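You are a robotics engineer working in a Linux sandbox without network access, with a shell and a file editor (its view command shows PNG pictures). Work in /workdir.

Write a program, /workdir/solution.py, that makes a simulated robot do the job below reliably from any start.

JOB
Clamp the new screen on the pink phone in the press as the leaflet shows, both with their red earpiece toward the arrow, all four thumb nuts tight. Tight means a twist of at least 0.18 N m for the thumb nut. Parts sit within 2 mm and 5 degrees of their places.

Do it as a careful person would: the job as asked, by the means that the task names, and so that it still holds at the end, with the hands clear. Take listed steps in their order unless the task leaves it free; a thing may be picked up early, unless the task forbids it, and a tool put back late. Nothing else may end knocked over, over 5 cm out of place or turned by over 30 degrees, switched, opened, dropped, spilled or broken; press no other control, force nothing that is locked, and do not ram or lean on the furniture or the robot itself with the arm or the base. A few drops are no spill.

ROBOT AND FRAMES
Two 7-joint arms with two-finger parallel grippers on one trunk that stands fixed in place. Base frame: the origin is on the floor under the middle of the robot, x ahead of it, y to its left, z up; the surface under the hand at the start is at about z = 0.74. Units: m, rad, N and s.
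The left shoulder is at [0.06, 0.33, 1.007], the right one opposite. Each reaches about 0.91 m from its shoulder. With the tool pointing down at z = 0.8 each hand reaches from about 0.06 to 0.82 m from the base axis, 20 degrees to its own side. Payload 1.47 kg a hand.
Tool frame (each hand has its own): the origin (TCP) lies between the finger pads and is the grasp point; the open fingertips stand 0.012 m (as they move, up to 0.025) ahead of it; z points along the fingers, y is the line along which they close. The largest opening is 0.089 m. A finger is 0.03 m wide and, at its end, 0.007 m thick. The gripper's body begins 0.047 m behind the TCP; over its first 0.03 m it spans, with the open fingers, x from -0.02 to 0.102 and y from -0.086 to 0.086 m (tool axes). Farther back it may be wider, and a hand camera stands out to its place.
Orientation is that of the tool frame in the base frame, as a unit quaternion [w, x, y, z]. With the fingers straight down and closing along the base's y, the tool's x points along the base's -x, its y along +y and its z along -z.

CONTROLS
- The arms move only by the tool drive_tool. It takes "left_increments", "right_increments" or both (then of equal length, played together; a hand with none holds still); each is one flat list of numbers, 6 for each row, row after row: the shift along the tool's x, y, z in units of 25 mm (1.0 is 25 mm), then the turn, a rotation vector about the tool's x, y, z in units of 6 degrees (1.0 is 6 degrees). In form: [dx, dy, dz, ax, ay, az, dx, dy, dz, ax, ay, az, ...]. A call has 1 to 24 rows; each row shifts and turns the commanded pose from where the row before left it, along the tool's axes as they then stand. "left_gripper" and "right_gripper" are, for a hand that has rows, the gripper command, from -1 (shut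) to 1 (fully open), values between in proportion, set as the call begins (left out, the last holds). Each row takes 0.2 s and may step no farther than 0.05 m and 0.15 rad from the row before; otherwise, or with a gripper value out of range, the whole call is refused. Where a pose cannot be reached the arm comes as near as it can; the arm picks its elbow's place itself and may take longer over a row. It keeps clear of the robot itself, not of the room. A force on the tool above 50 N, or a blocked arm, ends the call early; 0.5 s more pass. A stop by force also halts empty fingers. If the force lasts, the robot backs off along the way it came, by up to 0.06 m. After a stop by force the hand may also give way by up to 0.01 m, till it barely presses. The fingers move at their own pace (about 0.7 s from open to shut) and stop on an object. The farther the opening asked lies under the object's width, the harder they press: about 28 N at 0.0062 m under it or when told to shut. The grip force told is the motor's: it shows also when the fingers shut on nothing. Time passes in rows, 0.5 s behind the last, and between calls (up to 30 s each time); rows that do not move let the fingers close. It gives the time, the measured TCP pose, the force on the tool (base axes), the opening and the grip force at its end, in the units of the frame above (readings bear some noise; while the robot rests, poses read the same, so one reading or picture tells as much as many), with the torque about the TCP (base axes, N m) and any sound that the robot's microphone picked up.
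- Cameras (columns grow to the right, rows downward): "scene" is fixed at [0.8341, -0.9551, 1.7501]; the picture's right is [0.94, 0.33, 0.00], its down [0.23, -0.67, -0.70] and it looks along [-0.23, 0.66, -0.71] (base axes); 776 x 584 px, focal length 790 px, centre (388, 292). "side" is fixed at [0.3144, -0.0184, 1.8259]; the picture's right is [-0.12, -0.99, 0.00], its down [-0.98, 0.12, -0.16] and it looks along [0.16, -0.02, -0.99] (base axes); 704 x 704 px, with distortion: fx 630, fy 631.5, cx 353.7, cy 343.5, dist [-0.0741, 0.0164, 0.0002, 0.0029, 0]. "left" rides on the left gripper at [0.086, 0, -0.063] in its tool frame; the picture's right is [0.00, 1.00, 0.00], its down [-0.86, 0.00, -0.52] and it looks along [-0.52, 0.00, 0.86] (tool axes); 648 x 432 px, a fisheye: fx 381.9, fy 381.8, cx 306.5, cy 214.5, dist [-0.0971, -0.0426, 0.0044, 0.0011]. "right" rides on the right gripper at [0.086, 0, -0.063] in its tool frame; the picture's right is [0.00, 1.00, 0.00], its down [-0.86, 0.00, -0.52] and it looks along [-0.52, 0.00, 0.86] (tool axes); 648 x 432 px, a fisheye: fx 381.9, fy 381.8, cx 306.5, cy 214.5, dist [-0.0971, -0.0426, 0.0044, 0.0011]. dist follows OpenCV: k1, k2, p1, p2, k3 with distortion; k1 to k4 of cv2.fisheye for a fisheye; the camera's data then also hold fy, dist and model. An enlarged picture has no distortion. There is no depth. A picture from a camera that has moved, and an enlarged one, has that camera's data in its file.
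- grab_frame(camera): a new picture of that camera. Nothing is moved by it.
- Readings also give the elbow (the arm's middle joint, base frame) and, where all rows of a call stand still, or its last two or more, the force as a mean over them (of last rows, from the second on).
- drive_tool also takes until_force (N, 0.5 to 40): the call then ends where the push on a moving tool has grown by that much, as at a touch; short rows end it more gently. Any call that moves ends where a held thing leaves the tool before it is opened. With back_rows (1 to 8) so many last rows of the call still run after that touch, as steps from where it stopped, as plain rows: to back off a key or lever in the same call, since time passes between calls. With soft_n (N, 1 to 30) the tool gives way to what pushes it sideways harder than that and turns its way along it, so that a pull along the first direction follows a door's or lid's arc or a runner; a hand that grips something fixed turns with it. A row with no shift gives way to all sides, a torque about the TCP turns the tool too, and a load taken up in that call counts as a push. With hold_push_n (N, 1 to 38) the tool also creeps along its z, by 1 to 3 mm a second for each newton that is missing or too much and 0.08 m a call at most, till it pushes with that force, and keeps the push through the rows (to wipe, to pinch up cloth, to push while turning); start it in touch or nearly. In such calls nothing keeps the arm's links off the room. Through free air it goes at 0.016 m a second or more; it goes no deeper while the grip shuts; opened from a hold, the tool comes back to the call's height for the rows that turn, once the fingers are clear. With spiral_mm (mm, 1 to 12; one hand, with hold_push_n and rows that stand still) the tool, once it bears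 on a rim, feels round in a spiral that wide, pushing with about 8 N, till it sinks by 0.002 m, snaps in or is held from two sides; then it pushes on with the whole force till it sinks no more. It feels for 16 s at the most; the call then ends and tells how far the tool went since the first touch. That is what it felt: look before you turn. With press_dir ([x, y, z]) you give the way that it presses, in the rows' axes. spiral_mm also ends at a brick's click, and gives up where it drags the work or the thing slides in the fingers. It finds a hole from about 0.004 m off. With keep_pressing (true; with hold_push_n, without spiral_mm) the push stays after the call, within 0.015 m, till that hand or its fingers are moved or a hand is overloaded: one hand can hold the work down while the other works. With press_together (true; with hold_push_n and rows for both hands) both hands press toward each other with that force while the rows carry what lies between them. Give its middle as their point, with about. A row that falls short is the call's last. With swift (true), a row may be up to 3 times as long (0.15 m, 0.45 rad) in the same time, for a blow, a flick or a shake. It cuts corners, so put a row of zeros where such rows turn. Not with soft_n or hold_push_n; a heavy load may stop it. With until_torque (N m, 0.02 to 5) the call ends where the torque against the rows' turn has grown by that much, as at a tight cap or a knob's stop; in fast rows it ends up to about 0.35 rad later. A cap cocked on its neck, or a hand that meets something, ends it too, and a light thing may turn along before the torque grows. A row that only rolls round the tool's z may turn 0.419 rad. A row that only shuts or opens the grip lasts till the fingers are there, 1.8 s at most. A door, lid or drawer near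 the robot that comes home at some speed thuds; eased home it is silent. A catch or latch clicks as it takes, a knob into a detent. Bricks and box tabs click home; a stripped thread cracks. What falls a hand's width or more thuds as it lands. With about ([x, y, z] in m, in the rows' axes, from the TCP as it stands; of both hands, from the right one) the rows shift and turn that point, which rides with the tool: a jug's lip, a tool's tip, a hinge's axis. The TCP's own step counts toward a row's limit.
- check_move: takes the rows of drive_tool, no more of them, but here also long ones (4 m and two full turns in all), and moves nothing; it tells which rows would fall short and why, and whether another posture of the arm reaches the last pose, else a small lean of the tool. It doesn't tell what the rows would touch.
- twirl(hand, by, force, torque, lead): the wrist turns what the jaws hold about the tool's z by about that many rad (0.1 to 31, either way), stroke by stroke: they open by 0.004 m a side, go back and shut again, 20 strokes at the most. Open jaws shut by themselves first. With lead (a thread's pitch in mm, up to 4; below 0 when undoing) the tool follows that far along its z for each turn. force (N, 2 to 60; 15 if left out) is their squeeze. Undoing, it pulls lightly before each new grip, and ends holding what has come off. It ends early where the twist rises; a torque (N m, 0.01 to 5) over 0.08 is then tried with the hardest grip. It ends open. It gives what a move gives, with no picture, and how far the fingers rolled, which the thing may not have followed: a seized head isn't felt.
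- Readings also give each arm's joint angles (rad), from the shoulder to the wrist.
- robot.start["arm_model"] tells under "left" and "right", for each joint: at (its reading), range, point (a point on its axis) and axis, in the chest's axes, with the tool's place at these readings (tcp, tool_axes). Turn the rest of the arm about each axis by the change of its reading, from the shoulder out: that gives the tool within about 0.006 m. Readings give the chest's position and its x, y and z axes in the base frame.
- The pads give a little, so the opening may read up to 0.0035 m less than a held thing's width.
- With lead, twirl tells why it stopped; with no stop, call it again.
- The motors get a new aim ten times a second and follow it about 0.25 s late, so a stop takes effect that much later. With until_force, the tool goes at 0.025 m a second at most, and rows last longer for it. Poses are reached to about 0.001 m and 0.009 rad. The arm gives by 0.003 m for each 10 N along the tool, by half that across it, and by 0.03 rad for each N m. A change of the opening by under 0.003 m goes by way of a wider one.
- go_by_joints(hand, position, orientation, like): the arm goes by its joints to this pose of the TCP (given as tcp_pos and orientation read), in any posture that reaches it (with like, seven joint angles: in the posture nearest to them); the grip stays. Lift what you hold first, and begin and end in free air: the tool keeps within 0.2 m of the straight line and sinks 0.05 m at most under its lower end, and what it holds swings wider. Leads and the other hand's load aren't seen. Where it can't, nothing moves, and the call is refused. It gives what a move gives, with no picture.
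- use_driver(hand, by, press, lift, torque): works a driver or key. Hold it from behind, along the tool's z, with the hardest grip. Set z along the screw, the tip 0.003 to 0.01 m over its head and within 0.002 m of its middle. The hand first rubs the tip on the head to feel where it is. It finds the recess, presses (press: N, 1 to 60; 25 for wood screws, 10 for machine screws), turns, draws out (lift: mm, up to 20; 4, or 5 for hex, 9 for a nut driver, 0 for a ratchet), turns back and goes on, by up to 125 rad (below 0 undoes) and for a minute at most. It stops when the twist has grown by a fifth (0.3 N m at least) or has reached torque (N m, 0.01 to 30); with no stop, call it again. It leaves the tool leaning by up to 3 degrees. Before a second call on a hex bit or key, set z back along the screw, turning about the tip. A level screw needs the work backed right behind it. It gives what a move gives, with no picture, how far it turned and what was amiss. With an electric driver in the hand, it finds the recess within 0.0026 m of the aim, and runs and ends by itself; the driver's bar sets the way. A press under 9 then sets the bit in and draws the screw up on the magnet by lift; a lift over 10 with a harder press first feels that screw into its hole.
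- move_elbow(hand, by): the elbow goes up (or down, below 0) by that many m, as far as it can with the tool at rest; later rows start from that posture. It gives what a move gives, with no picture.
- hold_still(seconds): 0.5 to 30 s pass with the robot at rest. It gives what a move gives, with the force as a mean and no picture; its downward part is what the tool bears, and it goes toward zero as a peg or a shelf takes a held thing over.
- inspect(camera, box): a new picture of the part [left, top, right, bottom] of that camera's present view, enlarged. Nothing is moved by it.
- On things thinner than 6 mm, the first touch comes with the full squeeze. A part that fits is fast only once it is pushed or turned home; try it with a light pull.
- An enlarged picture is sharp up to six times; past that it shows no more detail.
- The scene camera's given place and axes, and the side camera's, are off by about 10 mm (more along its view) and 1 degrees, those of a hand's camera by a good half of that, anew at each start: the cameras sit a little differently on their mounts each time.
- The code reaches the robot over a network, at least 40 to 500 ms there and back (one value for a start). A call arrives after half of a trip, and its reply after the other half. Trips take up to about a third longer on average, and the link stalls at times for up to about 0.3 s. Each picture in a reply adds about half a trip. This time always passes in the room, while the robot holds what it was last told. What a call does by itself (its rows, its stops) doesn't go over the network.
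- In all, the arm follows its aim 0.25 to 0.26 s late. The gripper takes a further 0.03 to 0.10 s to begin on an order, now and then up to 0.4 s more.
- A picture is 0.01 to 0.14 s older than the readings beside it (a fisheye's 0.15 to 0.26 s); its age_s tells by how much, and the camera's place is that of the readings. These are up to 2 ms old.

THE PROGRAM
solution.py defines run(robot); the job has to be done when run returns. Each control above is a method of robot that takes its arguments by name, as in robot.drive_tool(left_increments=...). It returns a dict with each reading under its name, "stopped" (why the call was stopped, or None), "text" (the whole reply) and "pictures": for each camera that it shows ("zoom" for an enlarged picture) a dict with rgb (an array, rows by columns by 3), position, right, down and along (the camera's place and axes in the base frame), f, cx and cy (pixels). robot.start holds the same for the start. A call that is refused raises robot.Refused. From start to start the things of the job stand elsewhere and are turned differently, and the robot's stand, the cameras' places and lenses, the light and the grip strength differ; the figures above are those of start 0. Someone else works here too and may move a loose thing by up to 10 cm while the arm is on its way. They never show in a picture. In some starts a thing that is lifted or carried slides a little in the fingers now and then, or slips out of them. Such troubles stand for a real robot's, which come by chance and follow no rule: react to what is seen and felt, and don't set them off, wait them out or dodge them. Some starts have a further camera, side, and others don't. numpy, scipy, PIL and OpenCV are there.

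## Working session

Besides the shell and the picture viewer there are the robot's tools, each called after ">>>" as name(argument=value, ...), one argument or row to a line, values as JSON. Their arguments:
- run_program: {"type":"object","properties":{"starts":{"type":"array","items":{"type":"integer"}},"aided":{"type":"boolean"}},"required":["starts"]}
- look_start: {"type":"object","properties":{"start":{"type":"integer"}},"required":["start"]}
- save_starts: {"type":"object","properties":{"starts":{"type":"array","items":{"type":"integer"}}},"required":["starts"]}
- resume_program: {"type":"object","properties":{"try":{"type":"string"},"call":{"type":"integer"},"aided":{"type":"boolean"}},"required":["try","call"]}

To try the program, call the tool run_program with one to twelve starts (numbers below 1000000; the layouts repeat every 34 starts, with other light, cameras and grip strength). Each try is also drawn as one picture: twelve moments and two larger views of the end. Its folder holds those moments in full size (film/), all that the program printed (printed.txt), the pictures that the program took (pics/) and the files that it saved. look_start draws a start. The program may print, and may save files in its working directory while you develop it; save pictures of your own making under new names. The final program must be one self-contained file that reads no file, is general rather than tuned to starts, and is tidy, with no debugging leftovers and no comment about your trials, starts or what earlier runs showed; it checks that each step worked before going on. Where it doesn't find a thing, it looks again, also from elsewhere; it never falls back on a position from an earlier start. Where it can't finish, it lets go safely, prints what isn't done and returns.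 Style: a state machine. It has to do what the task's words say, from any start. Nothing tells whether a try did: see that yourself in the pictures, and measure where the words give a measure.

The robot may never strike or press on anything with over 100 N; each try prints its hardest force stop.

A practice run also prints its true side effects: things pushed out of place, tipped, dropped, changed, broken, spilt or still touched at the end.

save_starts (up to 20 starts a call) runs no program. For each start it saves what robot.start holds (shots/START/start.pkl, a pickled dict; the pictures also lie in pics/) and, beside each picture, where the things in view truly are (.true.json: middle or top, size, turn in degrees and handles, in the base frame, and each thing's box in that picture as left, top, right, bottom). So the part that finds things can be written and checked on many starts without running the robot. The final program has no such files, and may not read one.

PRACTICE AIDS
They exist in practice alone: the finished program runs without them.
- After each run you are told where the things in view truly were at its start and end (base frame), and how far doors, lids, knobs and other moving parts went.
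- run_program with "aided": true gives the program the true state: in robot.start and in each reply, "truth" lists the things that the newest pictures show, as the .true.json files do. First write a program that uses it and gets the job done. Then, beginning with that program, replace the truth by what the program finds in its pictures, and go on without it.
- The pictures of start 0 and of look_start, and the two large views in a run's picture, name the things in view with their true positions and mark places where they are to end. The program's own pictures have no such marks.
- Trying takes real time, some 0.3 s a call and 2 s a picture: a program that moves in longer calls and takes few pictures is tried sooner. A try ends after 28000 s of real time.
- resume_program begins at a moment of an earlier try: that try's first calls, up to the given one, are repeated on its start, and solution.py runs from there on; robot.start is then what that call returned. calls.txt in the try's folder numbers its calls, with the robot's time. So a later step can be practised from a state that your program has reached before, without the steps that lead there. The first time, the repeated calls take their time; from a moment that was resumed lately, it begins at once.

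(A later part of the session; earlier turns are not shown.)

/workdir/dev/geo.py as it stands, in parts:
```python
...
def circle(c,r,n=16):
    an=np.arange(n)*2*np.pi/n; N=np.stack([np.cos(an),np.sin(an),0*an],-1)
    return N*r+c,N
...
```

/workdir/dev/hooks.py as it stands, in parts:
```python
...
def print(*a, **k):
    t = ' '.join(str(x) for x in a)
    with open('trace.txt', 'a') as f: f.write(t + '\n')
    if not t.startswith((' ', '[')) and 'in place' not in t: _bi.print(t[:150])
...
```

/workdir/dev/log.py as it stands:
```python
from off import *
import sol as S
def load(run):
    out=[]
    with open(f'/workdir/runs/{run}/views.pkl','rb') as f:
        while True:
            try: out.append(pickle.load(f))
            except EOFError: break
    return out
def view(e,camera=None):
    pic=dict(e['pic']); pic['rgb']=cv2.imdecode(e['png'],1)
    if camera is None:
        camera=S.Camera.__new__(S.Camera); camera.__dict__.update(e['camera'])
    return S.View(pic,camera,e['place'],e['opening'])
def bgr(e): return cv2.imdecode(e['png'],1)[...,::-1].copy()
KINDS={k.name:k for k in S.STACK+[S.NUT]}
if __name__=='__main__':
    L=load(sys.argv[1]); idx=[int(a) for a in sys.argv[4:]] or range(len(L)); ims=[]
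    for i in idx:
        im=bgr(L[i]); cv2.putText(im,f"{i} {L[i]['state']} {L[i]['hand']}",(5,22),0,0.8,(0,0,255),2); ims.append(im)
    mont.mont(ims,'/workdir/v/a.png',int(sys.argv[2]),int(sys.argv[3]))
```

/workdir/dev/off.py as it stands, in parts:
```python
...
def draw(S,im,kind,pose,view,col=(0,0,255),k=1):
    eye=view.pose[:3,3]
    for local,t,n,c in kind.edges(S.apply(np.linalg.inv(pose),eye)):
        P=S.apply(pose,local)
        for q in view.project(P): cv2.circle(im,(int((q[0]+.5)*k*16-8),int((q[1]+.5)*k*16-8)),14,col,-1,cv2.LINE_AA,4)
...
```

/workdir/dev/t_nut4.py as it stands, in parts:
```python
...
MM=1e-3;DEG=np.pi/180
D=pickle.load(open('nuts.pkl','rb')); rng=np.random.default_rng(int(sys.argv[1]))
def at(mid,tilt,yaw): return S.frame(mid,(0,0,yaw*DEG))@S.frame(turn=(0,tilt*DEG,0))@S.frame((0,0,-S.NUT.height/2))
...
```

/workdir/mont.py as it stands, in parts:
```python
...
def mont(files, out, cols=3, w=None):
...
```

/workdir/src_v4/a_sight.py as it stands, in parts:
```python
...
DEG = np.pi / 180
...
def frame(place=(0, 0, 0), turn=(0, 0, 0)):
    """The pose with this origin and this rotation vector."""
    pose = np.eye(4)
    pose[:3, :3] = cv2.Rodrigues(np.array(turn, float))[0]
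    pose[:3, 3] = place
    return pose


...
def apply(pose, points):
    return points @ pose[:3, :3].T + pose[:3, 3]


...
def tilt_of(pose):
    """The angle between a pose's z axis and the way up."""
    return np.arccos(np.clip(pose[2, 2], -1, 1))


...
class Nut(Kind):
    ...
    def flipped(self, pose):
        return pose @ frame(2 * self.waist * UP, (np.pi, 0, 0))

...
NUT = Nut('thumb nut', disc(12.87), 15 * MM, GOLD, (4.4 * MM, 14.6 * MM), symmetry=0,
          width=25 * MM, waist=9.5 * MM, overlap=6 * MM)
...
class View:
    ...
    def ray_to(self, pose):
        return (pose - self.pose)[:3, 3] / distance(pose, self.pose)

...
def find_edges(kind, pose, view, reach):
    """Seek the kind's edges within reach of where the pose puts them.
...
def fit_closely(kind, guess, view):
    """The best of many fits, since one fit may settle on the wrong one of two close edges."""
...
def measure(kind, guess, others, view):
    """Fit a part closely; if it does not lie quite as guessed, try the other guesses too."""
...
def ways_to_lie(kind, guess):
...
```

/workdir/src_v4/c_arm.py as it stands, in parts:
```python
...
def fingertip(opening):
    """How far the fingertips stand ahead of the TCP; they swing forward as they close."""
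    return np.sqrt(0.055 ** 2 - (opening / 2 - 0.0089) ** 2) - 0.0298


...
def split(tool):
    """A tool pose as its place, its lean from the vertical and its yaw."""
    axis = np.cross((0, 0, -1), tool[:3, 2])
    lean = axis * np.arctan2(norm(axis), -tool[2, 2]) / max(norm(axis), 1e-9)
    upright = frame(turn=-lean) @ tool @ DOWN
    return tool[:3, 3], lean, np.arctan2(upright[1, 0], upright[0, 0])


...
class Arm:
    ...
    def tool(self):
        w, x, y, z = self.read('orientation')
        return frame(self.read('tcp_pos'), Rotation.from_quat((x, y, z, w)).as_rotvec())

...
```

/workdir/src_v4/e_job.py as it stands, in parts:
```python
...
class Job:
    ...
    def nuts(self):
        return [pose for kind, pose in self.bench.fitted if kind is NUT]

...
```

```bash
cd /workdir; n=$(grep -n "cannot follow" runs/019_start40/trace.txt | head -1 | cut -d: -f1); sed -n "$((n-14)),$((n+75))p" runs/019_start40/trace.txt | cut -c1-250
```

```text
   lower gap 0.0 [447.61 -86.56 755.34] y-162.4 t100.7 tool [455.3 -94.  768.9] y-44.7 t160.1 j [1.096, 0.958, -0.447, 1.229, 0.36, 1.389, -0.152]
[c295 731s/482s] APPROACH thumb nut left
   measure #75 [436.2  -84.78 694.96] y46.0 t88.9 share 0.71 8s err [ -0.23  -2.8  -56.9 ] truth y-135.0 t90 
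   measure #77 [447.95 -92.34 752.72] y43.9 t90.6 share 0.89 8s err [ 0.61 -0.07  0.64] truth y-135.0 t90 
   measure #79 [447.23 -92.24 751.51] y-140.6 t89.3 share 0.86 23s err [-0.09  0.04 -0.41] truth y-135.0 t90 
   grasp left [431.38 -76.37 770.45] y-44.8 t120.0 lean 60 hold [-9.   -0.   19.08] lean -30 stretch 0.348
[c314 827s/539s] GRASP thumb nut left
   settle 2 calls [-0.79 -0.14  0.32] [ 3.97 -4.53 -3.75] 
   settle 3 calls [ 0.2  -0.37 -0.56] [-3.04 -1.28  2.5 ] 
   tool [395.4 -39.7 808.4] y-44.5 t119.9 w 0.024 j [2.965, -1.286, -1.981, 2.58, 0.297, -1.382, -1.15]
[c324 850s/567s] CARRY thumb nut left
   measure #81 [413.17 -59.03 778.32] y21.2 t91.8 share 0.67 8s err [  1.81  -3.79 -11.91] truth y-134.0 t90 hold [-17.71   1.2   29.51] lean -32
[c326 861s/568s] SEAT thumb nut left
      call 327 drive_tool {} ['left hand out of reach, approached as far as the arm can: row 13 (row 13: joint 1 at its end (1 is at the shoulder); short by 0.007 m and 0.035 rad)'] [0.5616, 0.0195, 0.8379] F [0.5, 0.8, -0.3] T [-0.03, 0.01, -0.01] w
SEAT: the left arm cannot follow its way
[c327 871s/575s] RECOVER thumb nut left
[c328 872s/576s] CARRY thumb nut left
   measure #82 [574.78  20.44 812.53] y78.0 t45.0 share 0.95 1s err [ 0.37 -0.5  -0.16] truth y-120.0 t46 hold [-8.87  0.21 19.32] lean -28
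[c330 875s/577s] SEAT thumb nut left
      call 331 drive_tool {} ['left hand out of reach, approached as far as the arm can: row 2 (row 2: joint 1, 7 at its end (1 is at the shoulder); short by 0.014 m and 0.087 rad)'] [0.5636, 0.0201, 0.838] F [0.5, 0.5, 0.3] T [0.0, 0.02, -0.02] w 0.
SEAT: the left arm cannot follow its way
[c331 878s/579s] RECOVER thumb nut left
[c332 879s/580s] CARRY thumb nut left
   measure #83 [575.85  22.45 812.73] y80.1 t44.5 share 0.98 1s err [-0.52 -0.51  0.08] truth y-121.0 t46 hold [-8.87  0.19 19.32] lean -28
[c334 883s/581s] SEAT thumb nut left
      call 335 drive_tool {} ['left hand out of reach, approached as far as the arm can: row 2 (row 2: joint 1, 7 at its end (1 is at the shoulder); short by 0.012 m and 0.07 rad)'] [0.5664, 0.0224, 0.8379] F [0.0, -0.1, -0.8] T [-0.02, 0.0, 0.02] w 
SEAT: the left arm cannot follow its way
[c335 886s/583s] RECOVER thumb nut left
[c336 887s/584s] CARRY thumb nut left
   measure #84 [578.35  24.55 812.48] y79.9 t43.9 share 0.99 1s err [ 0.05 -0.44 -0.12] truth y-121.0 t45 hold [-8.96  0.24 19.41] lean -28
[c338 891s/585s] SEAT thumb nut left
      call 339 drive_tool {} ['left hand out of reach, approached as far as the arm can: row 2 (row 2: joint 1, 7 at its end (1 is at the shoulder); short by 0.014 m and 0.087 rad)'] [0.5662, 0.0246, 0.8377] F [0.0, -0.1, -0.9] T [-0.02, 0.02, 0.02] 
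SEAT: the left arm cannot follow its way
[c339 893s/587s] RECOVER thumb nut left
RECOVER: it found no way there; nothing moved
[c342 901s/592s] RECOVER thumb nut left
[c343 902s/593s] CARRY thumb nut left
   measure #85 [558.68 518.17 917.28] y178.2 t32.7 share 0.85 1s err [0.63 0.2  0.59] truth y-27.0 t34 hold [-8.89  0.12 19.47] lean -32
[c345 905s/594s] SEAT thumb nut left
      call 346 drive_tool {} ['left hand out of reach, approached as far as the arm can: row 4 (row 4: joint 6, 7 at its end (1 is at the shoulder); short by 0.01 m and 0.052 rad)'] [0.5783, 0.4695, 0.9341] F [-0.4, 0.3, -0.4] T [-0.01, 0.01, -0.04] 
SEAT: the left arm cannot follow its way
[c346 908s/597s] RECOVER thumb nut left
[c347 910s/598s] CARRY thumb nut left
   measure #86 [567.47 473.1  896.24] y158.7 t37.4 share 0.87 8s err [-8.02  1.83 -9.8 ] truth y-42.0 t35 hold [-17.91   1.35  29.79] lean -36
[c349 921s/599s] SET_ASIDE thumb nut left
      call 351 drive_tool {'until_force': 4} ['TOUCH'] [0.4884, 0.1648, 0.7689] F [0.4, -0.4, -0.2] T [0.02, -0.02, -0.01] w 0.024
   lower gap 0.0 [470.45 168.64 740.84] y160.8 t16.2 tool [488.4 164.8 768.9] y-15.1 t160.3 j [3.033, -1.365, -1.983, 1.141, 2.155, -1.569, -2.498]
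      call 353 drive_tool {} ['left hand out of reach, approached as far as the arm can: row 3 (row 3: joint 1, 6 at its end (1 is at the shoulder); short by 0.009 m and 0.0 rad)'] [0.4994, 0.1629, 0.8026] F [-0.1, 0.6, 1.2] T [0.01, -0.01, 0.02] w 0
SET_ASIDE: the left arm cannot follow its way
[c353 937s/612s] RECOVER thumb nut left
      call 355 drive_tool {} ['left hand out of reach, approached as far as the arm can: row 1 (row 1: joint 1, 6 at its end (1 is at the shoulder); short by 0.009 m and 0.0 rad)'] [0.5001, 0.1634, 0.8099] F [0.1, 0.2, 0.5] T [0.03, 0.02, -0.01] w 0.
      call 357 go_by_joints {} [] [0.5584, 0.5189, 0.9471] F [-0.6, 0.2, 0.3] T [-0.01, 0.01, -0.01] w 0.0344
[c359 947s/623s] FIND thumb nut left
   found [482.   180.   743.19] y0.0 t0.0
[c359 947s/623s] APPROACH thumb nut left
   measure #89 [476.38 167.23 739.59] y9.0 t0.7 share 0.97 1s err [-0.65 -0.68  0.09] truth y-38.0 t0 
   grasp right [475.91 166.86 768.84] y50.0 t177.0 lean 3 hold [ 0.    0.   19.08] lean 3 stretch 0.559
[c365 965s/635s] GRASP thumb nut right
   settle 2 calls [-0.5  -0.67  0.26] [ 1.94 -4.08  3.66] 
   settle 2 calls [-0.48  0.28  0.23] [-2.17  0.51 -5.39] 
   tool [475.2 165.5 796.9] y49.7 t177.2 w 0.0261 j [1.084, 0.777, -0.283, 1.459, 0.255, 0.892, -0.14]
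[c374 982s/651s] CARRY thumb nut right
   measure #91 [475.94 166.1  767.58] y7.2 t0.6 share 0.93 1s err [-1.02 -0.83 -0.92] truth y-38.0 t0 hold [-0.09  0.19 19.64] lean 3
[c376 987s/652s] SEAT thumb nut right
   measure #92 [636.07  94.01 803.75] y-1.5 t0.1 share 0.88 1s err [0.06 0.   0.25] truth y-44.0 t1 hold [ 0.54  0.12 19.22] lean 3
   settle 5 calls [-0.14  0.16 -0.48] [4.85 0.27 3.34] 
   measure #93 [636.29  93.49 793.39] y0.0 t0.4 share 0.89 1s err [ 0.24 -0.54 -0.11] truth y-43.0 t1 hold [ 0.81  0.11 18.99] lean 3
      call 387 drive_tool {'until_force': 4} ['TOUCH'] [0.6346, 0.0916, 0.8185] F [-0.8, -0.4, 0.0] T [0.03, 0.05, -0.04] w 0.0261
   lower gap -0.3 [635.94  92.77 789.89] y0.0 t0.4 tool [634.6  91.6 818.5] y44.7 t176.8 j [0.763, 1.031, -0.267, 0.935, 0.26, 1.147, -0.253]
   tool [634.6  91.6 818.5] y44.7 t176.8 w 0.0261 j [0.763, 1.031, -0.267, 0.935, 0.26, 1.147, -0.253]
[c387 1008s/666s] START_NUT thumb nut right
      call 388 drive_tool {'hold_push_n': 5} [] [0.6346, 0.0916, 0.8185] F [-0.8, -2.2, 3.0] T [-0.02, 0.07, 0.0] w 0.0261
      call 389 drive_tool {'hold_push_n': 4} [] [0.6341, 0.0928, 0.8182] F [-1.4, -3.2, 3.5] T [-0.05, 0.07, 0.01] w 0.0261
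      call 390 drive_tool {'until_force': 7} ['TOUCH'] [0.6341, 0.0928, 0.8182] F [0.9, 0.3, -1.8] T [-0.04, 0.02, 0.0] w 0.0261
[c392 1016s/673s] RUN_DOWN thumb nut right
   settle 1 calls [0.46 0.77 0.43] [-0.39 -1.96  0.19] 
   settle 2 calls [-0.12  0.15  0.63] [-0.39 -1.96  0.19] 
      call 399 twirl {'by': 29.513952210951143, 'torque': 0.15} ['fingers rolled: 18.85', 'strokes: 7'] [0.6359, 0.0926, 0.8172] F [-1.2, 0.1, -0.2] T [-0.02, 0.02, -0.02] w 0.0385
      call 400 twirl {'by': 10.663952210951141, 'torque': 0.15} ['fingers rolled: 10.664', 'strokes: 5'] [0.6358, 0.0922, 0.8157] F [-0.2, -0.2, -0.1] T [0.01, 0.01, 0.01] w 0.0374
   tool [635.6  91.5 876. ] y-94.0 t178.6 w 0.0346 j [0.145, 0.632, 0.344, 1.457, -0.253, 1.096, -1.096]
[c402 1142s/798s] CHECK thumb nut left
   measure #94 [635.67  93.14 785.3 ] y12.7 t1.6 share 0.86 1s err [-0.3  -0.07  0.8 ] truth y19.0 t0 
the thumb nut is in place
   miss [-0.26  0.23 -4.89] y12.7 t1.6
[c404 1146s/799s] NEXT_PART thumb nut left
[c404 1146s/799s] FIND thumb nut left
   found [298.   146.   743.19] y0.0 t0.0
[c404 1146s/799s] APPROACH thumb nut left
   measure #96 [289.32 147.18 752.32] y-0.0 t86.2 share 0.33 5s err [-339.19   54.19  -39.19] truth y19.0 t0 
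APPROACH: the thumb nut is no longer there
```

```bash
cd /workdir/dev; python3 log.py 019_start9 3 520 70 71 72 100 101 105 106 108 109; cp ../v/a.png ../v/b.png; python3 log.py 019_start40 3 520 74 75 81 82 95 96
```

```text
(no output)
```

View /workdir/v/b.png

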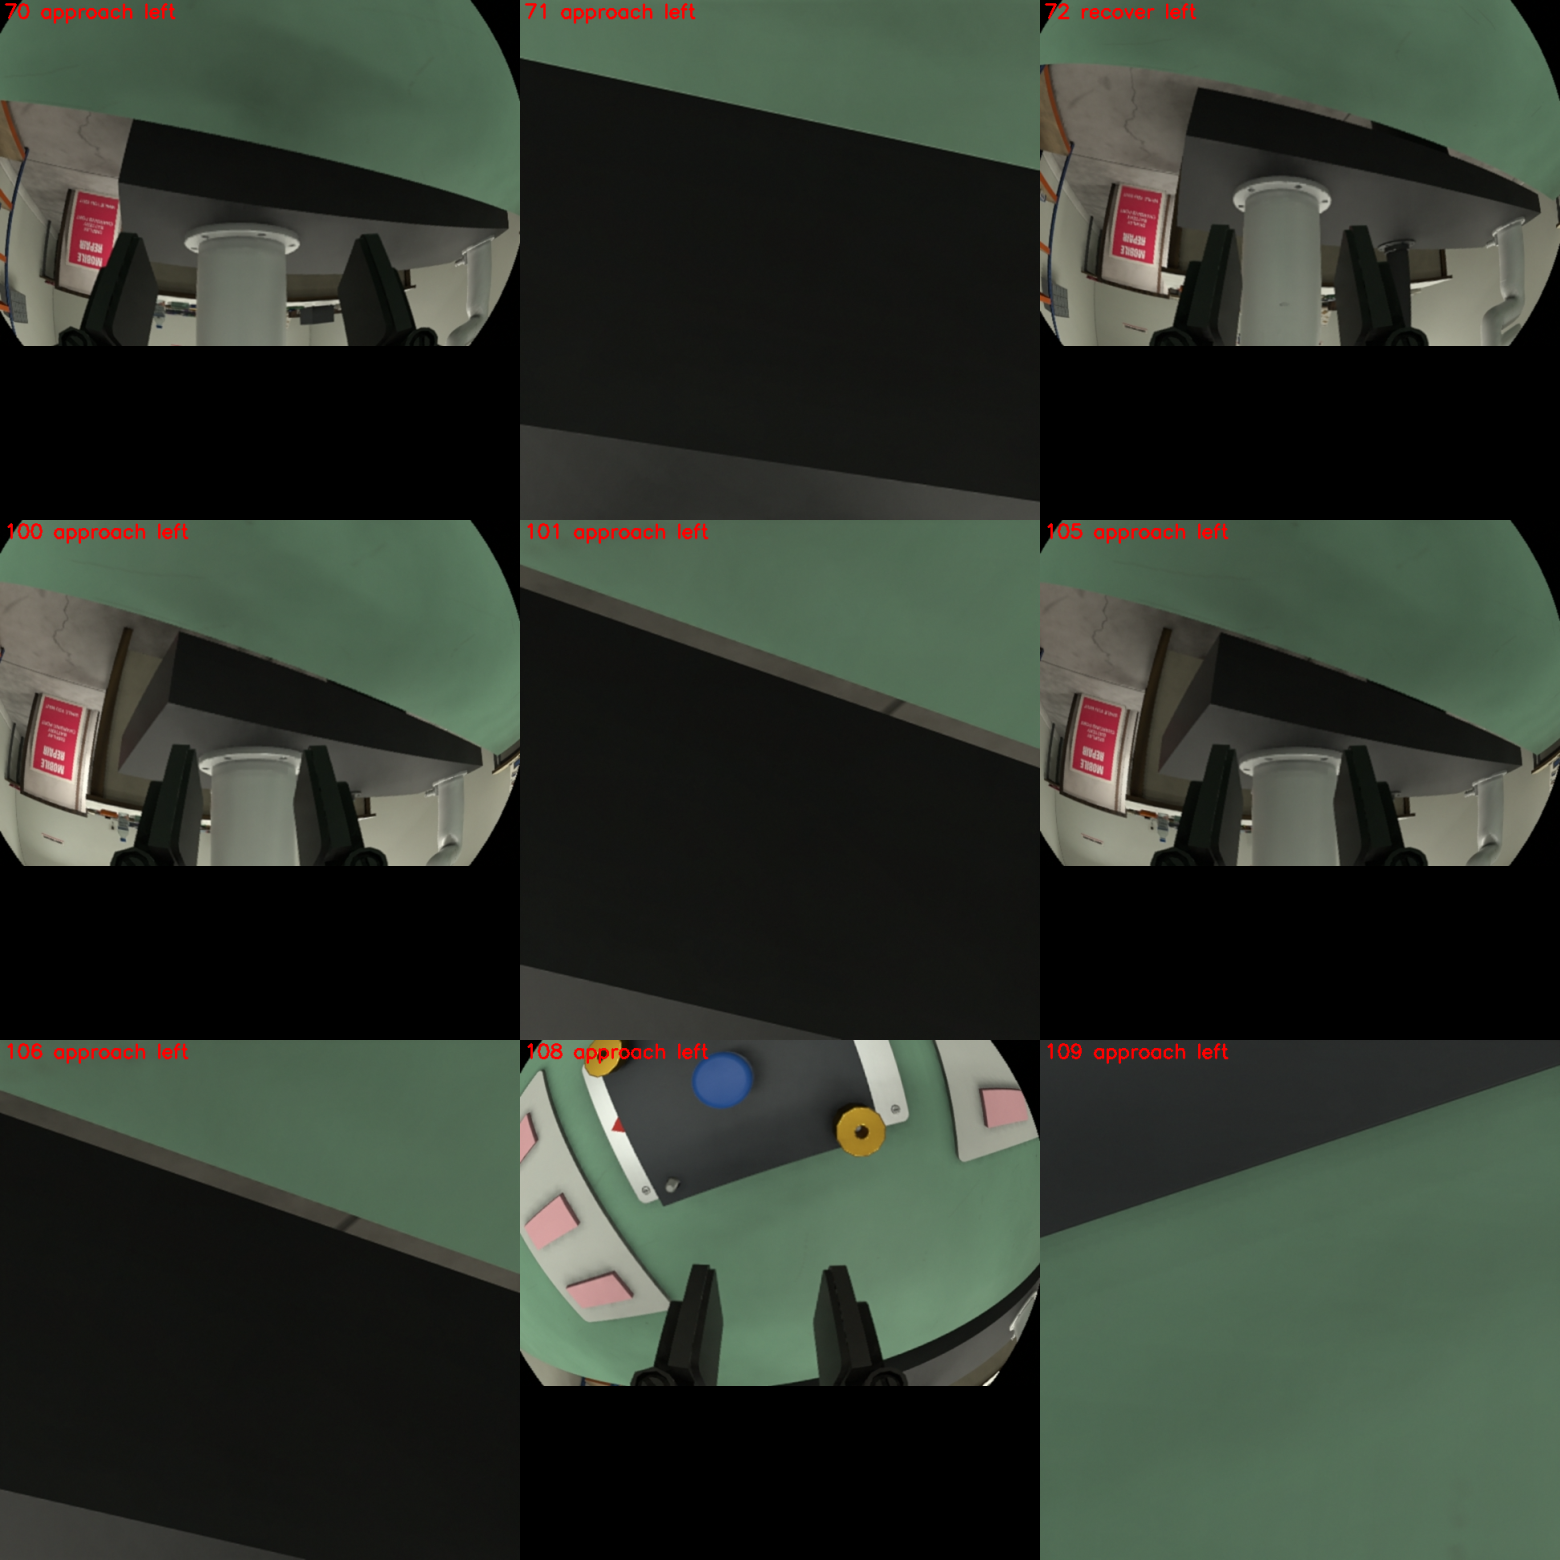

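View /workdir/v/a.png

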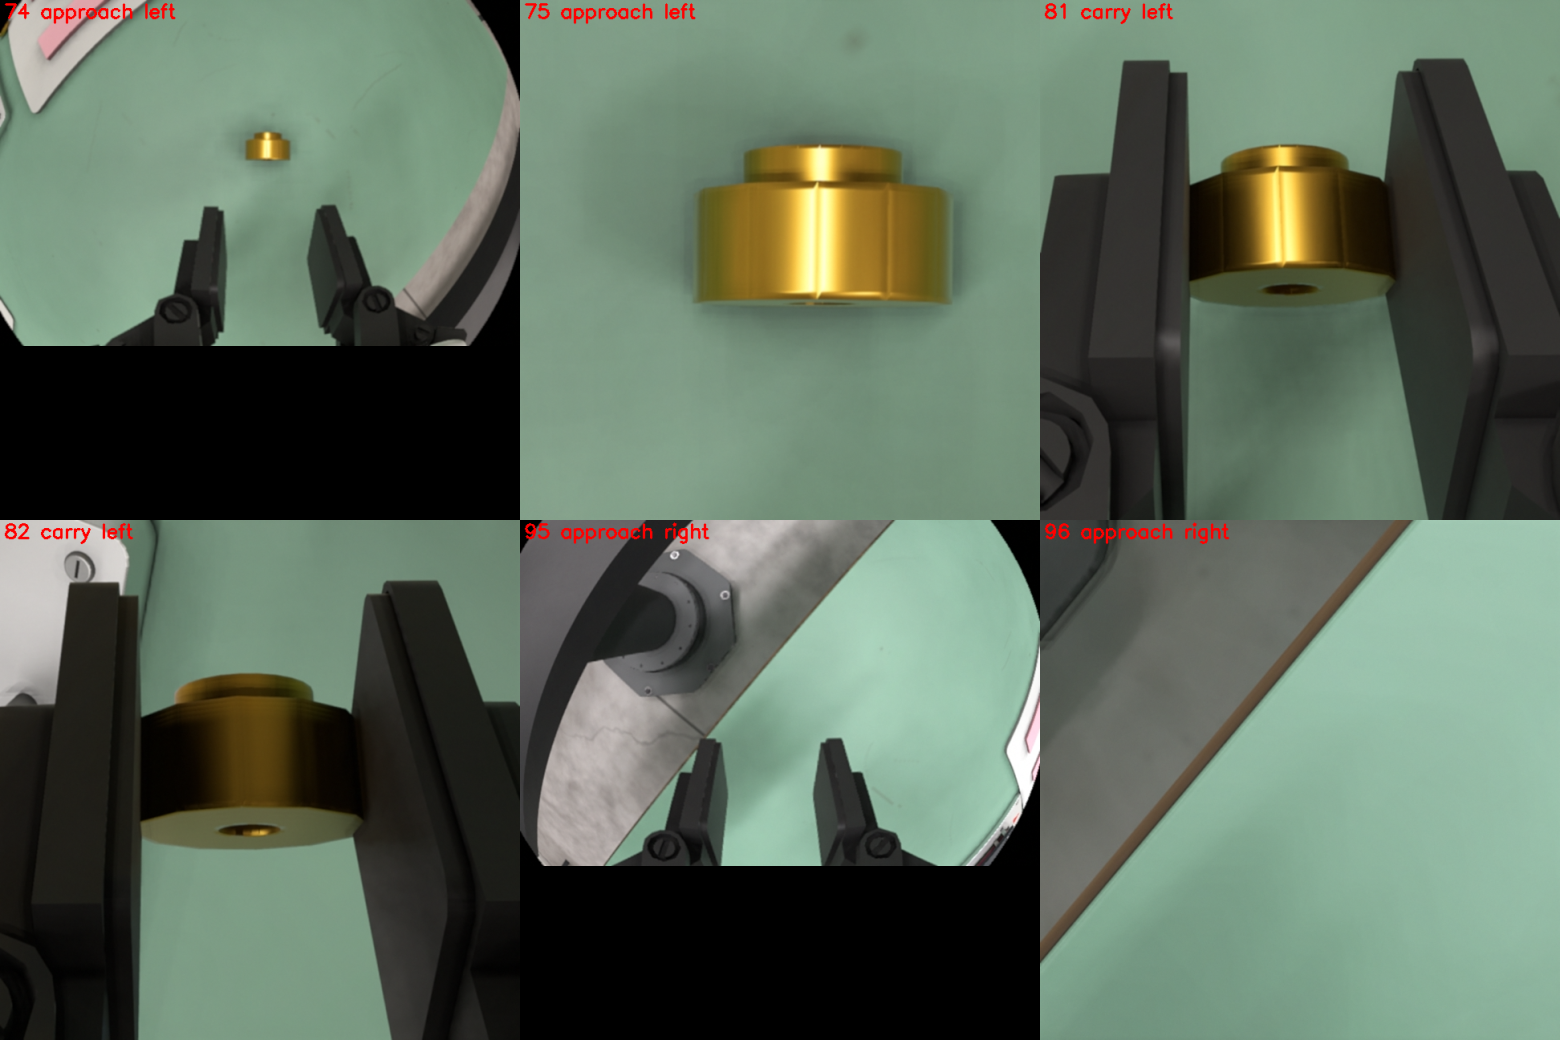

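```bash
cd /workdir; cat > dev/t_out.py <<'E'
import re,glob,sys,numpy as np
rows=[]
for f in sorted(g for p in sys.argv[1:] for g in glob.glob(f'/workdir/runs/{p}_start*/trace.txt')):
    st=kind=None
    for l in open(f):
        m=re.match(r'\[c\d+ \S+\] (\w+) (.*) (left|right)',l)
        if m: st,kind=m[1],m[2]
        m=re.match(r'\s+measure #(\d+) \[(.*?)\] y\S+ t(\S+) share (\S+) \S+ err \[(.*?)\] truth y\S+ t(\S+)',l)
        if m: rows.append((f.split('/')[3],int(m[1]),st,kind,float(m[3]),float(m[4]),np.array(m[5].split(),float),float(m[6])))
for k in sorted({r[3] for r in rows}):
    for s in ('APPROACH','CARRY','SEAT','CHECK'):
        R=[r for r in rows if r[3]==k and r[2]==s]
        e=np.array([np.linalg.norm(r[6]) for r in R]); sh=np.array([r[5] for r in R])
        if len(R): print(f'{k:20s}{s:9s} n{len(R):4d} err50 {np.median(e):.1f} err95 {np.percentile(e,95):.1f} share min {sh.min():.2f} p5 {np.percentile(sh,5):.2f} med {np.median(sh):.2f}')
for r in rows:
    if (np.linalg.norm(r[6])>4 and np.linalg.norm(r[6])<100) or (abs(r[4]-r[7])>10 and np.linalg.norm(r[6])<100): print(r[0],r[1],r[2],r[3],'tilt',r[4],r[7],'share',r[5],r[6])
E
python3 dev/t_out.py 018 019
```

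```text
green silicone pad  APPROACH  n  27 err50 1.0 err95 1.4 share min 0.89 p5 0.90 med 0.96
green silicone pad  CARRY     n  27 err50 0.6 err95 0.9 share min 0.86 p5 0.88 med 0.92
green silicone pad  SEAT      n  56 err50 0.6 err95 1.1 share min 0.72 p5 0.80 med 0.92
green silicone pad  CHECK     n  24 err50 0.9 err95 1.3 share min 0.82 p5 0.83 med 0.85
new screen          APPROACH  n  24 err50 0.7 err95 1.2 share min 0.52 p5 0.52 med 0.54
new screen          CARRY     n  24 err50 0.6 err95 0.9 share min 0.65 p5 0.70 med 0.76
new screen          SEAT      n  50 err50 0.6 err95 1.0 share min 0.64 p5 0.67 med 0.76
new screen          CHECK     n  24 err50 0.7 err95 1.0 share min 0.62 p5 0.63 med 0.67
pink phone          APPROACH  n  26 err50 0.5 err95 1.1 share min 0.75 p5 0.77 med 0.81
pink phone          CARRY     n  26 err50 0.6 err95 1.1 share min 0.32 p5 0.73 med 0.76
pink phone          SEAT      n  53 err50 0.6 err95 1.0 share min 0.69 p5 0.71 med 0.78
pink phone          CHECK     n  24 err50 0.6 err95 1.0 share min 0.75 p5 0.79 med 0.83
pressure plate      APPROACH  n  30 err50 0.7 err95 1.1 share min 0.68 p5 0.69 med 0.80
pressure plate      CARRY     n  26 err50 0.6 err95 1.1 share min 0.62 p5 0.64 med 0.74
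pressure plate      SEAT      n  60 err50 0.6 err95 1.2 share min 0.52 p5 0.54 med 0.72
pressure plate      CHECK     n  24 err50 0.7 err95 1.2 share min 0.49 p5 0.52 med 0.58
thumb nut           APPROACH  n 197 err50 1.1 err95 463.2 share min 0.19 p5 0.64 med 0.91
thumb nut           CARRY     n 150 err50 1.3 err95 4.9 share min 0.66 p5 0.70 med 0.85
thumb nut           SEAT      n 246 err50 0.8 err95 4.0 share min 0.70 p5 0.75 med 0.84
thumb nut           CHECK     n  97 err50 0.9 err95 1.4 share min 0.84 p5 0.86 med 0.92
yellow foam pad     APPROACH  n  24 err50 0.5 err95 0.9 share min 0.96 p5 0.96 med 0.98
yellow foam pad     CARRY     n  24 err50 0.7 err95 1.0 share min 0.83 p5 0.83 med 0.89
yellow foam pad     SEAT      n  49 err50 0.5 err95 1.0 share min 0.80 p5 0.81 med 0.89
yellow foam pad     CHECK     n  24 err50 0.7 err95 1.2 share min 0.93 p5 0.95 med 0.96
018_start13 92 CARRY thumb nut tilt 177.1 179.0 share 0.74 [ 1.7   0.55 -4.54]
018_start13 101 SEAT thumb nut tilt 22.4 6.0 share 0.86 [-3.7  30.46  6.44]
018_start13 102 CARRY thumb nut tilt 19.2 6.0 share 0.81 [ 0.7  -6.57 -1.21]
018_start14 76 APPROACH thumb nut tilt 6.9 180.0 share 0.88 [-0.83  0.42 -7.33]
018_start14 82 CARRY thumb nut tilt 174.0 180.0 share 0.66 [ 1.68  1.57 -6.53]
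018_start15 73 SEAT thumb nut tilt 2.3 1.0 share 0.93 [2.98 2.61 3.41]
018_start45 83 SEAT thumb nut tilt 3.8 3.0 share 0.84 [3.04 0.94 2.49]
018_start7 116 CARRY thumb nut tilt 175.1 179.0 share 0.7 [ 0.08  1.52 -4.93]
018_start7 122 CARRY thumb nut tilt 91.7 90.0 share 0.79 [ 2.32  0.74 -8.6 ]
018_start9 81 APPROACH thumb nut tilt 6.9 180.0 share 0.87 [-1.41  0.81 -7.34]
019_start35 64 SEAT thumb nut tilt 17.7 7.0 share 0.72 [-2.06 -2.31 -4.95]
019_start35 65 CARRY thumb nut tilt 21.4 7.0 share 0.66 [-2.06 -2.04 -3.86]
019_start35 67 APPROACH thumb nut tilt 0.7 0.0 share 0.92 [1.73 1.02 3.84]
019_start37 71 SEAT thumb nut tilt 1.5 1.0 share 0.82 [4.26 0.82 3.64]
019_start37 95 SEAT thumb nut tilt 2.0 2.0 share 0.81 [ 2.93 -3.21  3.11]
019_start37 99 CARRY thumb nut tilt 1.3 1.0 share 0.79 [-0.64  3.61  2.69]
019_start37 100 SEAT thumb nut tilt 1.1 1.0 share 0.7 [3.36 2.99 3.74]
019_start37 103 SEAT thumb nut tilt 0.7 1.0 share 0.82 [3.88 0.84 3.34]
019_start37 104 SEAT thumb nut tilt 2.0 2.0 share 0.8 [3.35 1.43 3.09]
019_start38 80 CARRY thumb nut tilt 1.3 1.0 share 0.87 [-3.09  1.86  2.78]
019_start40 75 APPROACH thumb nut tilt 88.9 90.0 share 0.71 [ -0.23  -2.8  -56.9 ]
019_start40 81 CARRY thumb nut tilt 91.8 90.0 share 0.67 [  1.81  -3.79 -11.91]
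019_start40 86 CARRY thumb nut tilt 37.4 35.0 share 0.87 [-8.02  1.83 -9.8 ]
019_start40 110 CARRY thumb nut tilt 47.7 37.0 share 0.74 [ 0.16 -2.98 -0.9 ]
019_start40 112 APPROACH thumb nut tilt 1.1 0.0 share 0.91 [ 3.38 -1.6   6.59]
019_start40 125 SEAT thumb nut tilt 17.9 3.0 share 0.78 [-1.04 -3.16 -3.84]
019_start40 126 CARRY thumb nut tilt 19.7 3.0 share 0.79 [-1.14 -3.21 -3.72]
019_start42 71 SEAT thumb nut tilt 12.7 1.0 share 0.74 [ 0.07 -2.44 -4.84]
019_start42 74 SEAT thumb nut tilt 15.0 1.0 share 0.76 [-1.38 -3.33 -5.26]
019_start45 73 APPROACH thumb nut tilt 40.5 41.0 share 0.87 [ 3.57 -0.28  4.68]
019_start72 37 CARRY pink phone tilt 0.6 0.0 share 0.32 [-1.78  5.28 24.58]
019_start72 86 APPROACH thumb nut tilt 0.5 0.0 share 0.94 [ 0.61 -1.29  3.74]
019_start9 91 SEAT thumb nut tilt 1.1 1.0 share 0.87 [-3.33  1.92  2.11]
019_start9 140 APPROACH thumb nut tilt 98.5 0.0 share 0.49 [-27.47  32.9  -32.8 ]
```

```bash
cd /workdir/dev; cat > mk_nuts.py <<'E'
from log import *
D=[]
for f in sorted(glob.glob('/workdir/runs/01[89]_start*')+glob.glob('/workdir/runs/02?_start*')):
    run=f.split('/')[-1]
    for e in load(run):
        if e['kind']!='thumb nut' or e['pic'].get('model')=='fisheye' or e['state'] in('audit',) or not e['truth']: continue
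        e['run']=run; e['truth']=[t for t in e['truth'] if 'nut' in t['name']]
        D.append(e)
pickle.dump(D,open('/workdir/dev/nuts.pkl','wb')); print(len(D))
E
python3 mk_nuts.py; cat > t_ov.py <<'E'
from log import *
D={(e['run'][:3]+'_'+e['run'].split('start')[1]+'_'+str(e['n'])):e for e in pickle.load(open('nuts.pkl','rb'))}
ims=[]
for k in sys.argv[1:]:
    e=D[k]; v=view(e); guess=v.tool@e['hold'] if e['hold'] is not None else e['pose']
    pose,share=S.fit_closely(S.NUT,guess,v); im=bgr(e); im=np.clip((im/255.)**0.6*255,0,255).astype(np.uint8)
    t=min(e['truth'],key=lambda t:np.linalg.norm(t['centre']-pose[:3,3]))
    draw(S,im,S.NUT,pose,v)
    E=S.find_edges(S.NUT,pose,v,0.8e-3)
    for q in E[1]: cv2.circle(im,(int(q[0]),int(q[1])),1,(255,255,0),-1)
    cv2.putText(im,f"{k} s{share:.2f} t{np.degrees(S.tilt_of(pose)):.0f}/{t['tilt']} {(S.apply(pose,np.array([0,0,.0075]))-t['centre'])*1000}",(5,22),0,0.55,(0,0,255),2); ims.append(im)
mont.mont(ims,'/workdir/v/a.png',3,600)
E
python3 t_ov.py 019_9_91 019_37_95 019_37_103 019_42_74 019_40_125 019_35_64
```

```text
814
```

View /workdir/v/a.png

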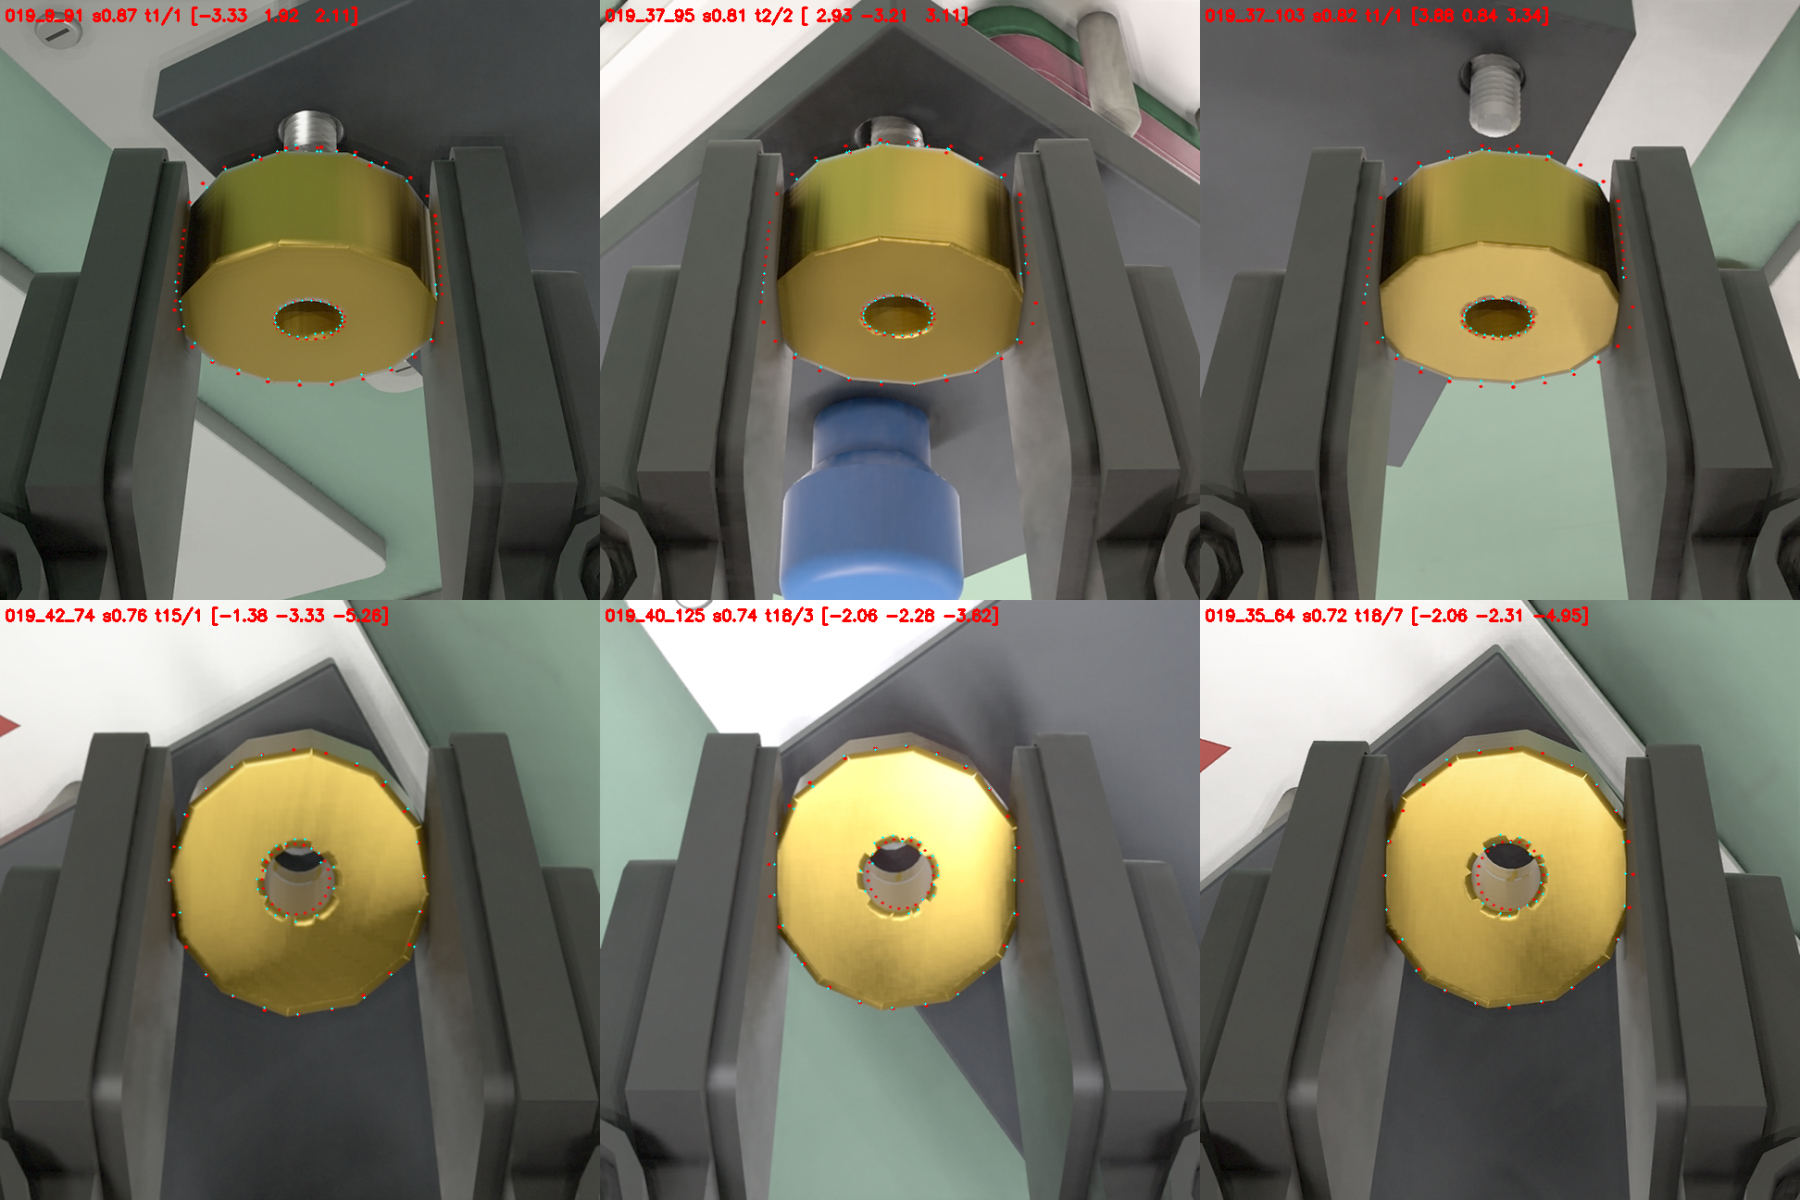

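```bash
cd /workdir/dev; cat > t_slide.py <<'E'
from log import *
D=pickle.load(open('nuts.pkl','rb')); prev=None; out=[]; first=[]
for e in D:
    if e['hold'] is None or not e['truth']: prev=None; continue
    v=view(e); g=v.tool@e['hold']; c=S.apply(g,np.array([0,0,.0075]))
    t=min(e['truth'],key=lambda t:np.linalg.norm(t['centre']-c))
    if np.linalg.norm(t['centre']-c)>0.02: prev=None; continue
    h=S.apply(np.linalg.inv(v.tool),np.array(t['centre']))*1000; hg=S.apply(e['hold'],np.array([0,0,.0075]))*1000
    key=(e['run'][:3],e['run'].split('start')[1],e['n'],e['state'])
    if prev is None: first.append((np.linalg.norm(h-hg),key,h-hg,t['tilt']-np.degrees(S.tilt_of(g))))
    else: out.append((np.linalg.norm(h-prev),key,h-prev,t['tilt']))
    prev=h
for name,L in (('first vs planned',first),('later vs former',out)):
    d=np.array([x[0] for x in L]); print(name,len(d),np.percentile(d,[50,75,90,95])); V=np.array([x[2] for x in L if x[0]<2.5]); print(' mean',V.mean(0),'sd',V.std(0))
    for x in sorted(L,key=lambda x:-x[0])[:16]: print('  ',*x[1],x[2],f'{x[3]:.0f}')
E
python3 t_slide.py
```

```text
first vs planned 117 [0.86 1.28 1.78 2.46]
 mean [ 0.07 -0.02  0.1 ] sd [0.63 0.52 0.65]
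   019 40 114 carry [-3.34 -0.19  6.59] 1
   019 35 69 carry [-2.52 -0.21  3.53] -0
   019 72 88 carry [-2.09 -0.24  3.45] -0
   018 13 92 carry [ 1.24 -0.17 -2.98] -1
   019 41 78 carry [ 1.84  0.1  -2.4 ] -0
   018 7 89 carry [ 2.28 -0.48 -1.27] 1
   018 50 60 carry [ 0.93  0.4  -2.19] 1
   019 48 85 carry [-0.58 -1.42  1.69] -0
   018 10 84 carry [-1.06 -0.68  1.64] -0
   018 7 70 carry [-0.79  0.31  1.78] -0
   019 48 80 carry [-1.65 -1.    0.28] -0
   018 7 142 carry [ 1.03 -0.36 -1.47] 0
   019 40 81 carry [-0.6  -0.41  1.59] 0
   018 13 60 carry [ 1.22 -0.03  1.13] -3
   018 9 83 carry [-1.49 -0.19  0.61] 173
   018 15 64 carry [ 0.17 -0.85  1.33] -0
later vs former 279 [0.67 0.94 1.25 1.64]
 mean [0.11 0.01 0.05] sd [0.52 0.38 0.46]
   018 9 87 carry [-8.97  0.21 -3.04] 180
   019 42 63 seat [ 7.01 -0.52 -1.16] 3
   019 38 83 seat [ 4.64  0.33 -0.72] 0
   019 72 78 seat [-0.37  0.14  3.02] 1
   019 38 76 seat [ 1.37 -0.56  2.48] 1
   018 15 74 seat [ 2.13 -0.48  1.39] 0
   019 39 112 seat [0.17 0.   2.2 ] 0
   018 45 83 seat [ 1.87 -0.98 -0.15] 3
   019 9 89 seat [ 1.72  0.54 -0.84] 0
   019 48 88 seat [0.58 0.3  1.84] 0
   019 45 87 seat [ 1.81  0.36 -0.29] 0
   019 72 97 seat [ 1.7   0.15 -0.74] 1
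   019 39 113 seat [ 1.59 -0.03  0.84] 0
   019 35 97 seat [1.53 0.6  0.44] 3
   019 45 86 seat [ 0.15 -0.36  1.59] 0
   018 50 88 seat [ 1.15 -0.76  0.74] 3
```

```bash
cd /workdir/dev; cat > t_nut.py <<'E'
import os; os.environ['OMP_NUM_THREADS']=os.environ['OPENBLAS_NUM_THREADS']='1'
from log import *
from multiprocessing import Pool
from itertools import product
cv2.setNumThreads(1)
MM=1e-3;DEG=np.pi/180;inv=np.linalg.inv;norm=np.linalg.norm
D=pickle.load(open('nuts.pkl','rb'))
key=lambda e:e['run'][:3]+'_'+e['run'].split('start')[1]+'_'+str(e['n'])
HARD='018_13_92 018_13_101 018_13_102 018_14_76 018_14_82 018_15_73 018_45_83 018_7_116 018_7_122 018_9_81 019_35_64 019_35_65 019_35_67 019_37_71 019_37_95 019_37_99 019_37_100 019_37_103 019_37_104 019_38_80 019_40_75 019_40_81 019_40_86 019_40_110 019_40_112 019_40_125 019_40_126 019_42_71 019_42_74 019_45_73 019_72_86 019_9_91'.split()
def one(i):
    e=D[i]; v=view(e); held=e['hold'] is not None
    g=v.tool@e['hold'] if held else e['pose']; C=np.array([0,0,.0075])
    if not e['truth']: return None
    t=min(e['truth'],key=lambda t:norm(t['centre']-S.apply(g,C)))
    if norm(t['centre']-S.apply(g,C))>0.025: return None
    if not held and e['state']!='grasp':
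        r=np.random.default_rng(i); g=S.frame(np.array(t['centre'])-C+r.normal(0,2*MM,3)+v.ray_to(g)*r.normal(0,3*MM))
    if held:
        tips=S.frame((0,0,S.fingertip(S.NUT.width)-3*MM))
        others=v.tool@([tips@S.frame((s*MM,0,0),(0,w*DEG,0))@inv(tips)@e['hold'] for s,w in product((-5,0,5),(-24,-10,0,10,24))]+[S.NUT.flipped(e['hold'])])
    else: others=S.ways_to_lie(S.NUT,g)
    t0=time.time(); pose,share=S.measure(S.NUT,g,others,v)
    err=(S.apply(pose,C)-t['centre'])*1000; ray=v.ray_to(pose); d=err@ray
    return key(e),'held' if held else 'lying',d,norm(err-d*ray),np.degrees(S.tilt_of(pose))-t['tilt'],share,time.time()-t0,t['tilt']
def evaluate(step=4,verbose=True):
    idx=[i for i,e in enumerate(D) if e['state']!='grasp' and (i%step==0 or key(e) in HARD)]
    with Pool(2) as p: R=[r for r in p.map(one,idx,4) if r]
    for g in ('held','lying'):
        for name,sel in (('plain',lambda r:r[0] not in HARD),('hard',lambda r:r[0] in HARD)):
            A=np.array([r[2:7] for r in R if r[1]==g and sel(r)])
            print(f'{g:6s}{name:6s} n{len(A):4d} depth mean {A[:,0].mean():5.2f} sd {A[:,0].std():5.2f} >3: {(abs(A[:,0])>3).sum():3d} lateral {A[:,1].mean():.2f} tilt>6: {(abs(A[:,2])>6).sum():3d} tilt med {np.median(abs(A[:,2])):.1f} share p5 {np.percentile(A[:,3],5):.2f} med {np.median(A[:,3]):.2f} time {A[:,4].mean():.1f}',flush=True)
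    if verbose: print('; '.join(f'{r[0]} {r[1][0]} d{r[2]:.1f} t{r[4]:.0f}/{r[7]} s{r[5]:.2f}' for r in R if abs(r[2])>3 or abs(r[4])>6))
    return R
if __name__=='__main__': evaluate(int(sys.argv[1]) if len(sys.argv)>1 else 4)
E
time python3 t_nut.py 5
```

```text
held  plain  n  74 depth mean -0.00 sd  1.27 >3:   3 lateral 0.42 tilt>6:   0 tilt med 0.7 share p5 0.73 med 0.85 time 1.8
held  hard   n  25 depth mean  0.46 sd  8.72 >3:  24 lateral 1.05 tilt>6:  10 tilt med 1.9 share p5 0.66 med 0.79 time 2.7
lying plain  n  54 depth mean  0.55 sd  1.24 >3:   2 lateral 0.50 tilt>6:   0 tilt med 0.9 share p5 0.84 med 0.92 time 2.0
lying hard   n   7 depth mean  1.17 sd  5.78 >3:   4 lateral 0.71 tilt>6:   2 tilt med 0.7 share p5 0.85 med 0.88 time 2.3
018_13_92 h d4.8 t-2/179 s0.74; 018_13_101 h d-30.8 t16/6 s0.86; 018_13_102 h d6.6 t13/6 s0.81; 018_14_76 l d8.0 t-173/180 s0.88; 018_14_82 h d6.9 t-6/180 s0.66; 018_15_73 h d-5.2 t1/1 s0.93; 018_45_82 h d-3.8 t-1/1 s0.81; 018_45_83 h d-3.9 t1/3 s0.84; 018_45_100 l d3.0 t1/41 s0.94; 018_50_89 l d-5.8 t1/0 s0.93; 018_7_116 h d5.1 t-4/179 s0.70; 018_7_122 h d8.9 t2/90 s0.79; 018_7_142 h d3.7 t-4/180 s0.75; 018_9_81 l d7.3 t-173/180 s0.86; 019_35_64 h d5.7 t11/7 s0.72; 019_35_65 h d4.6 t14/7 s0.66; 019_37_71 h d-5.7 t0/1 s0.82; 019_37_95 h d-5.3 t0/2 s0.81; 019_37_99 h d-4.5 t0/1 s0.79; 019_37_100 h d-5.8 t0/1 s0.70; 019_37_103 h d-5.2 t-0/1 s0.82; 019_37_104 h d-4.8 t0/2 s0.80; 019_38_80 h d-4.5 t0/1 s0.87; 019_39_112 h d-3.2 t1/0 s0.83; 019_40_75 l d4.0 t-1/90 s0.88; 019_40_81 h d12.6 t2/90 s0.67; 019_40_86 h d12.8 t2/35 s0.87; 019_40_110 h d2.9 t11/37 s0.74; 019_40_112 l d-10.2 t1/0 s0.93; 019_40_125 h d4.7 t15/3 s0.78; 019_40_126 h d4.6 t17/3 s0.79; 019_42_71 h d5.3 t12/1 s0.74; 019_42_74 h d6.1 t14/1 s0.76; 019_9_91 h d-4.3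 t0/1 s0.87
real	2m48.350s
user	5m27.254s
sys	0m3.476s
```

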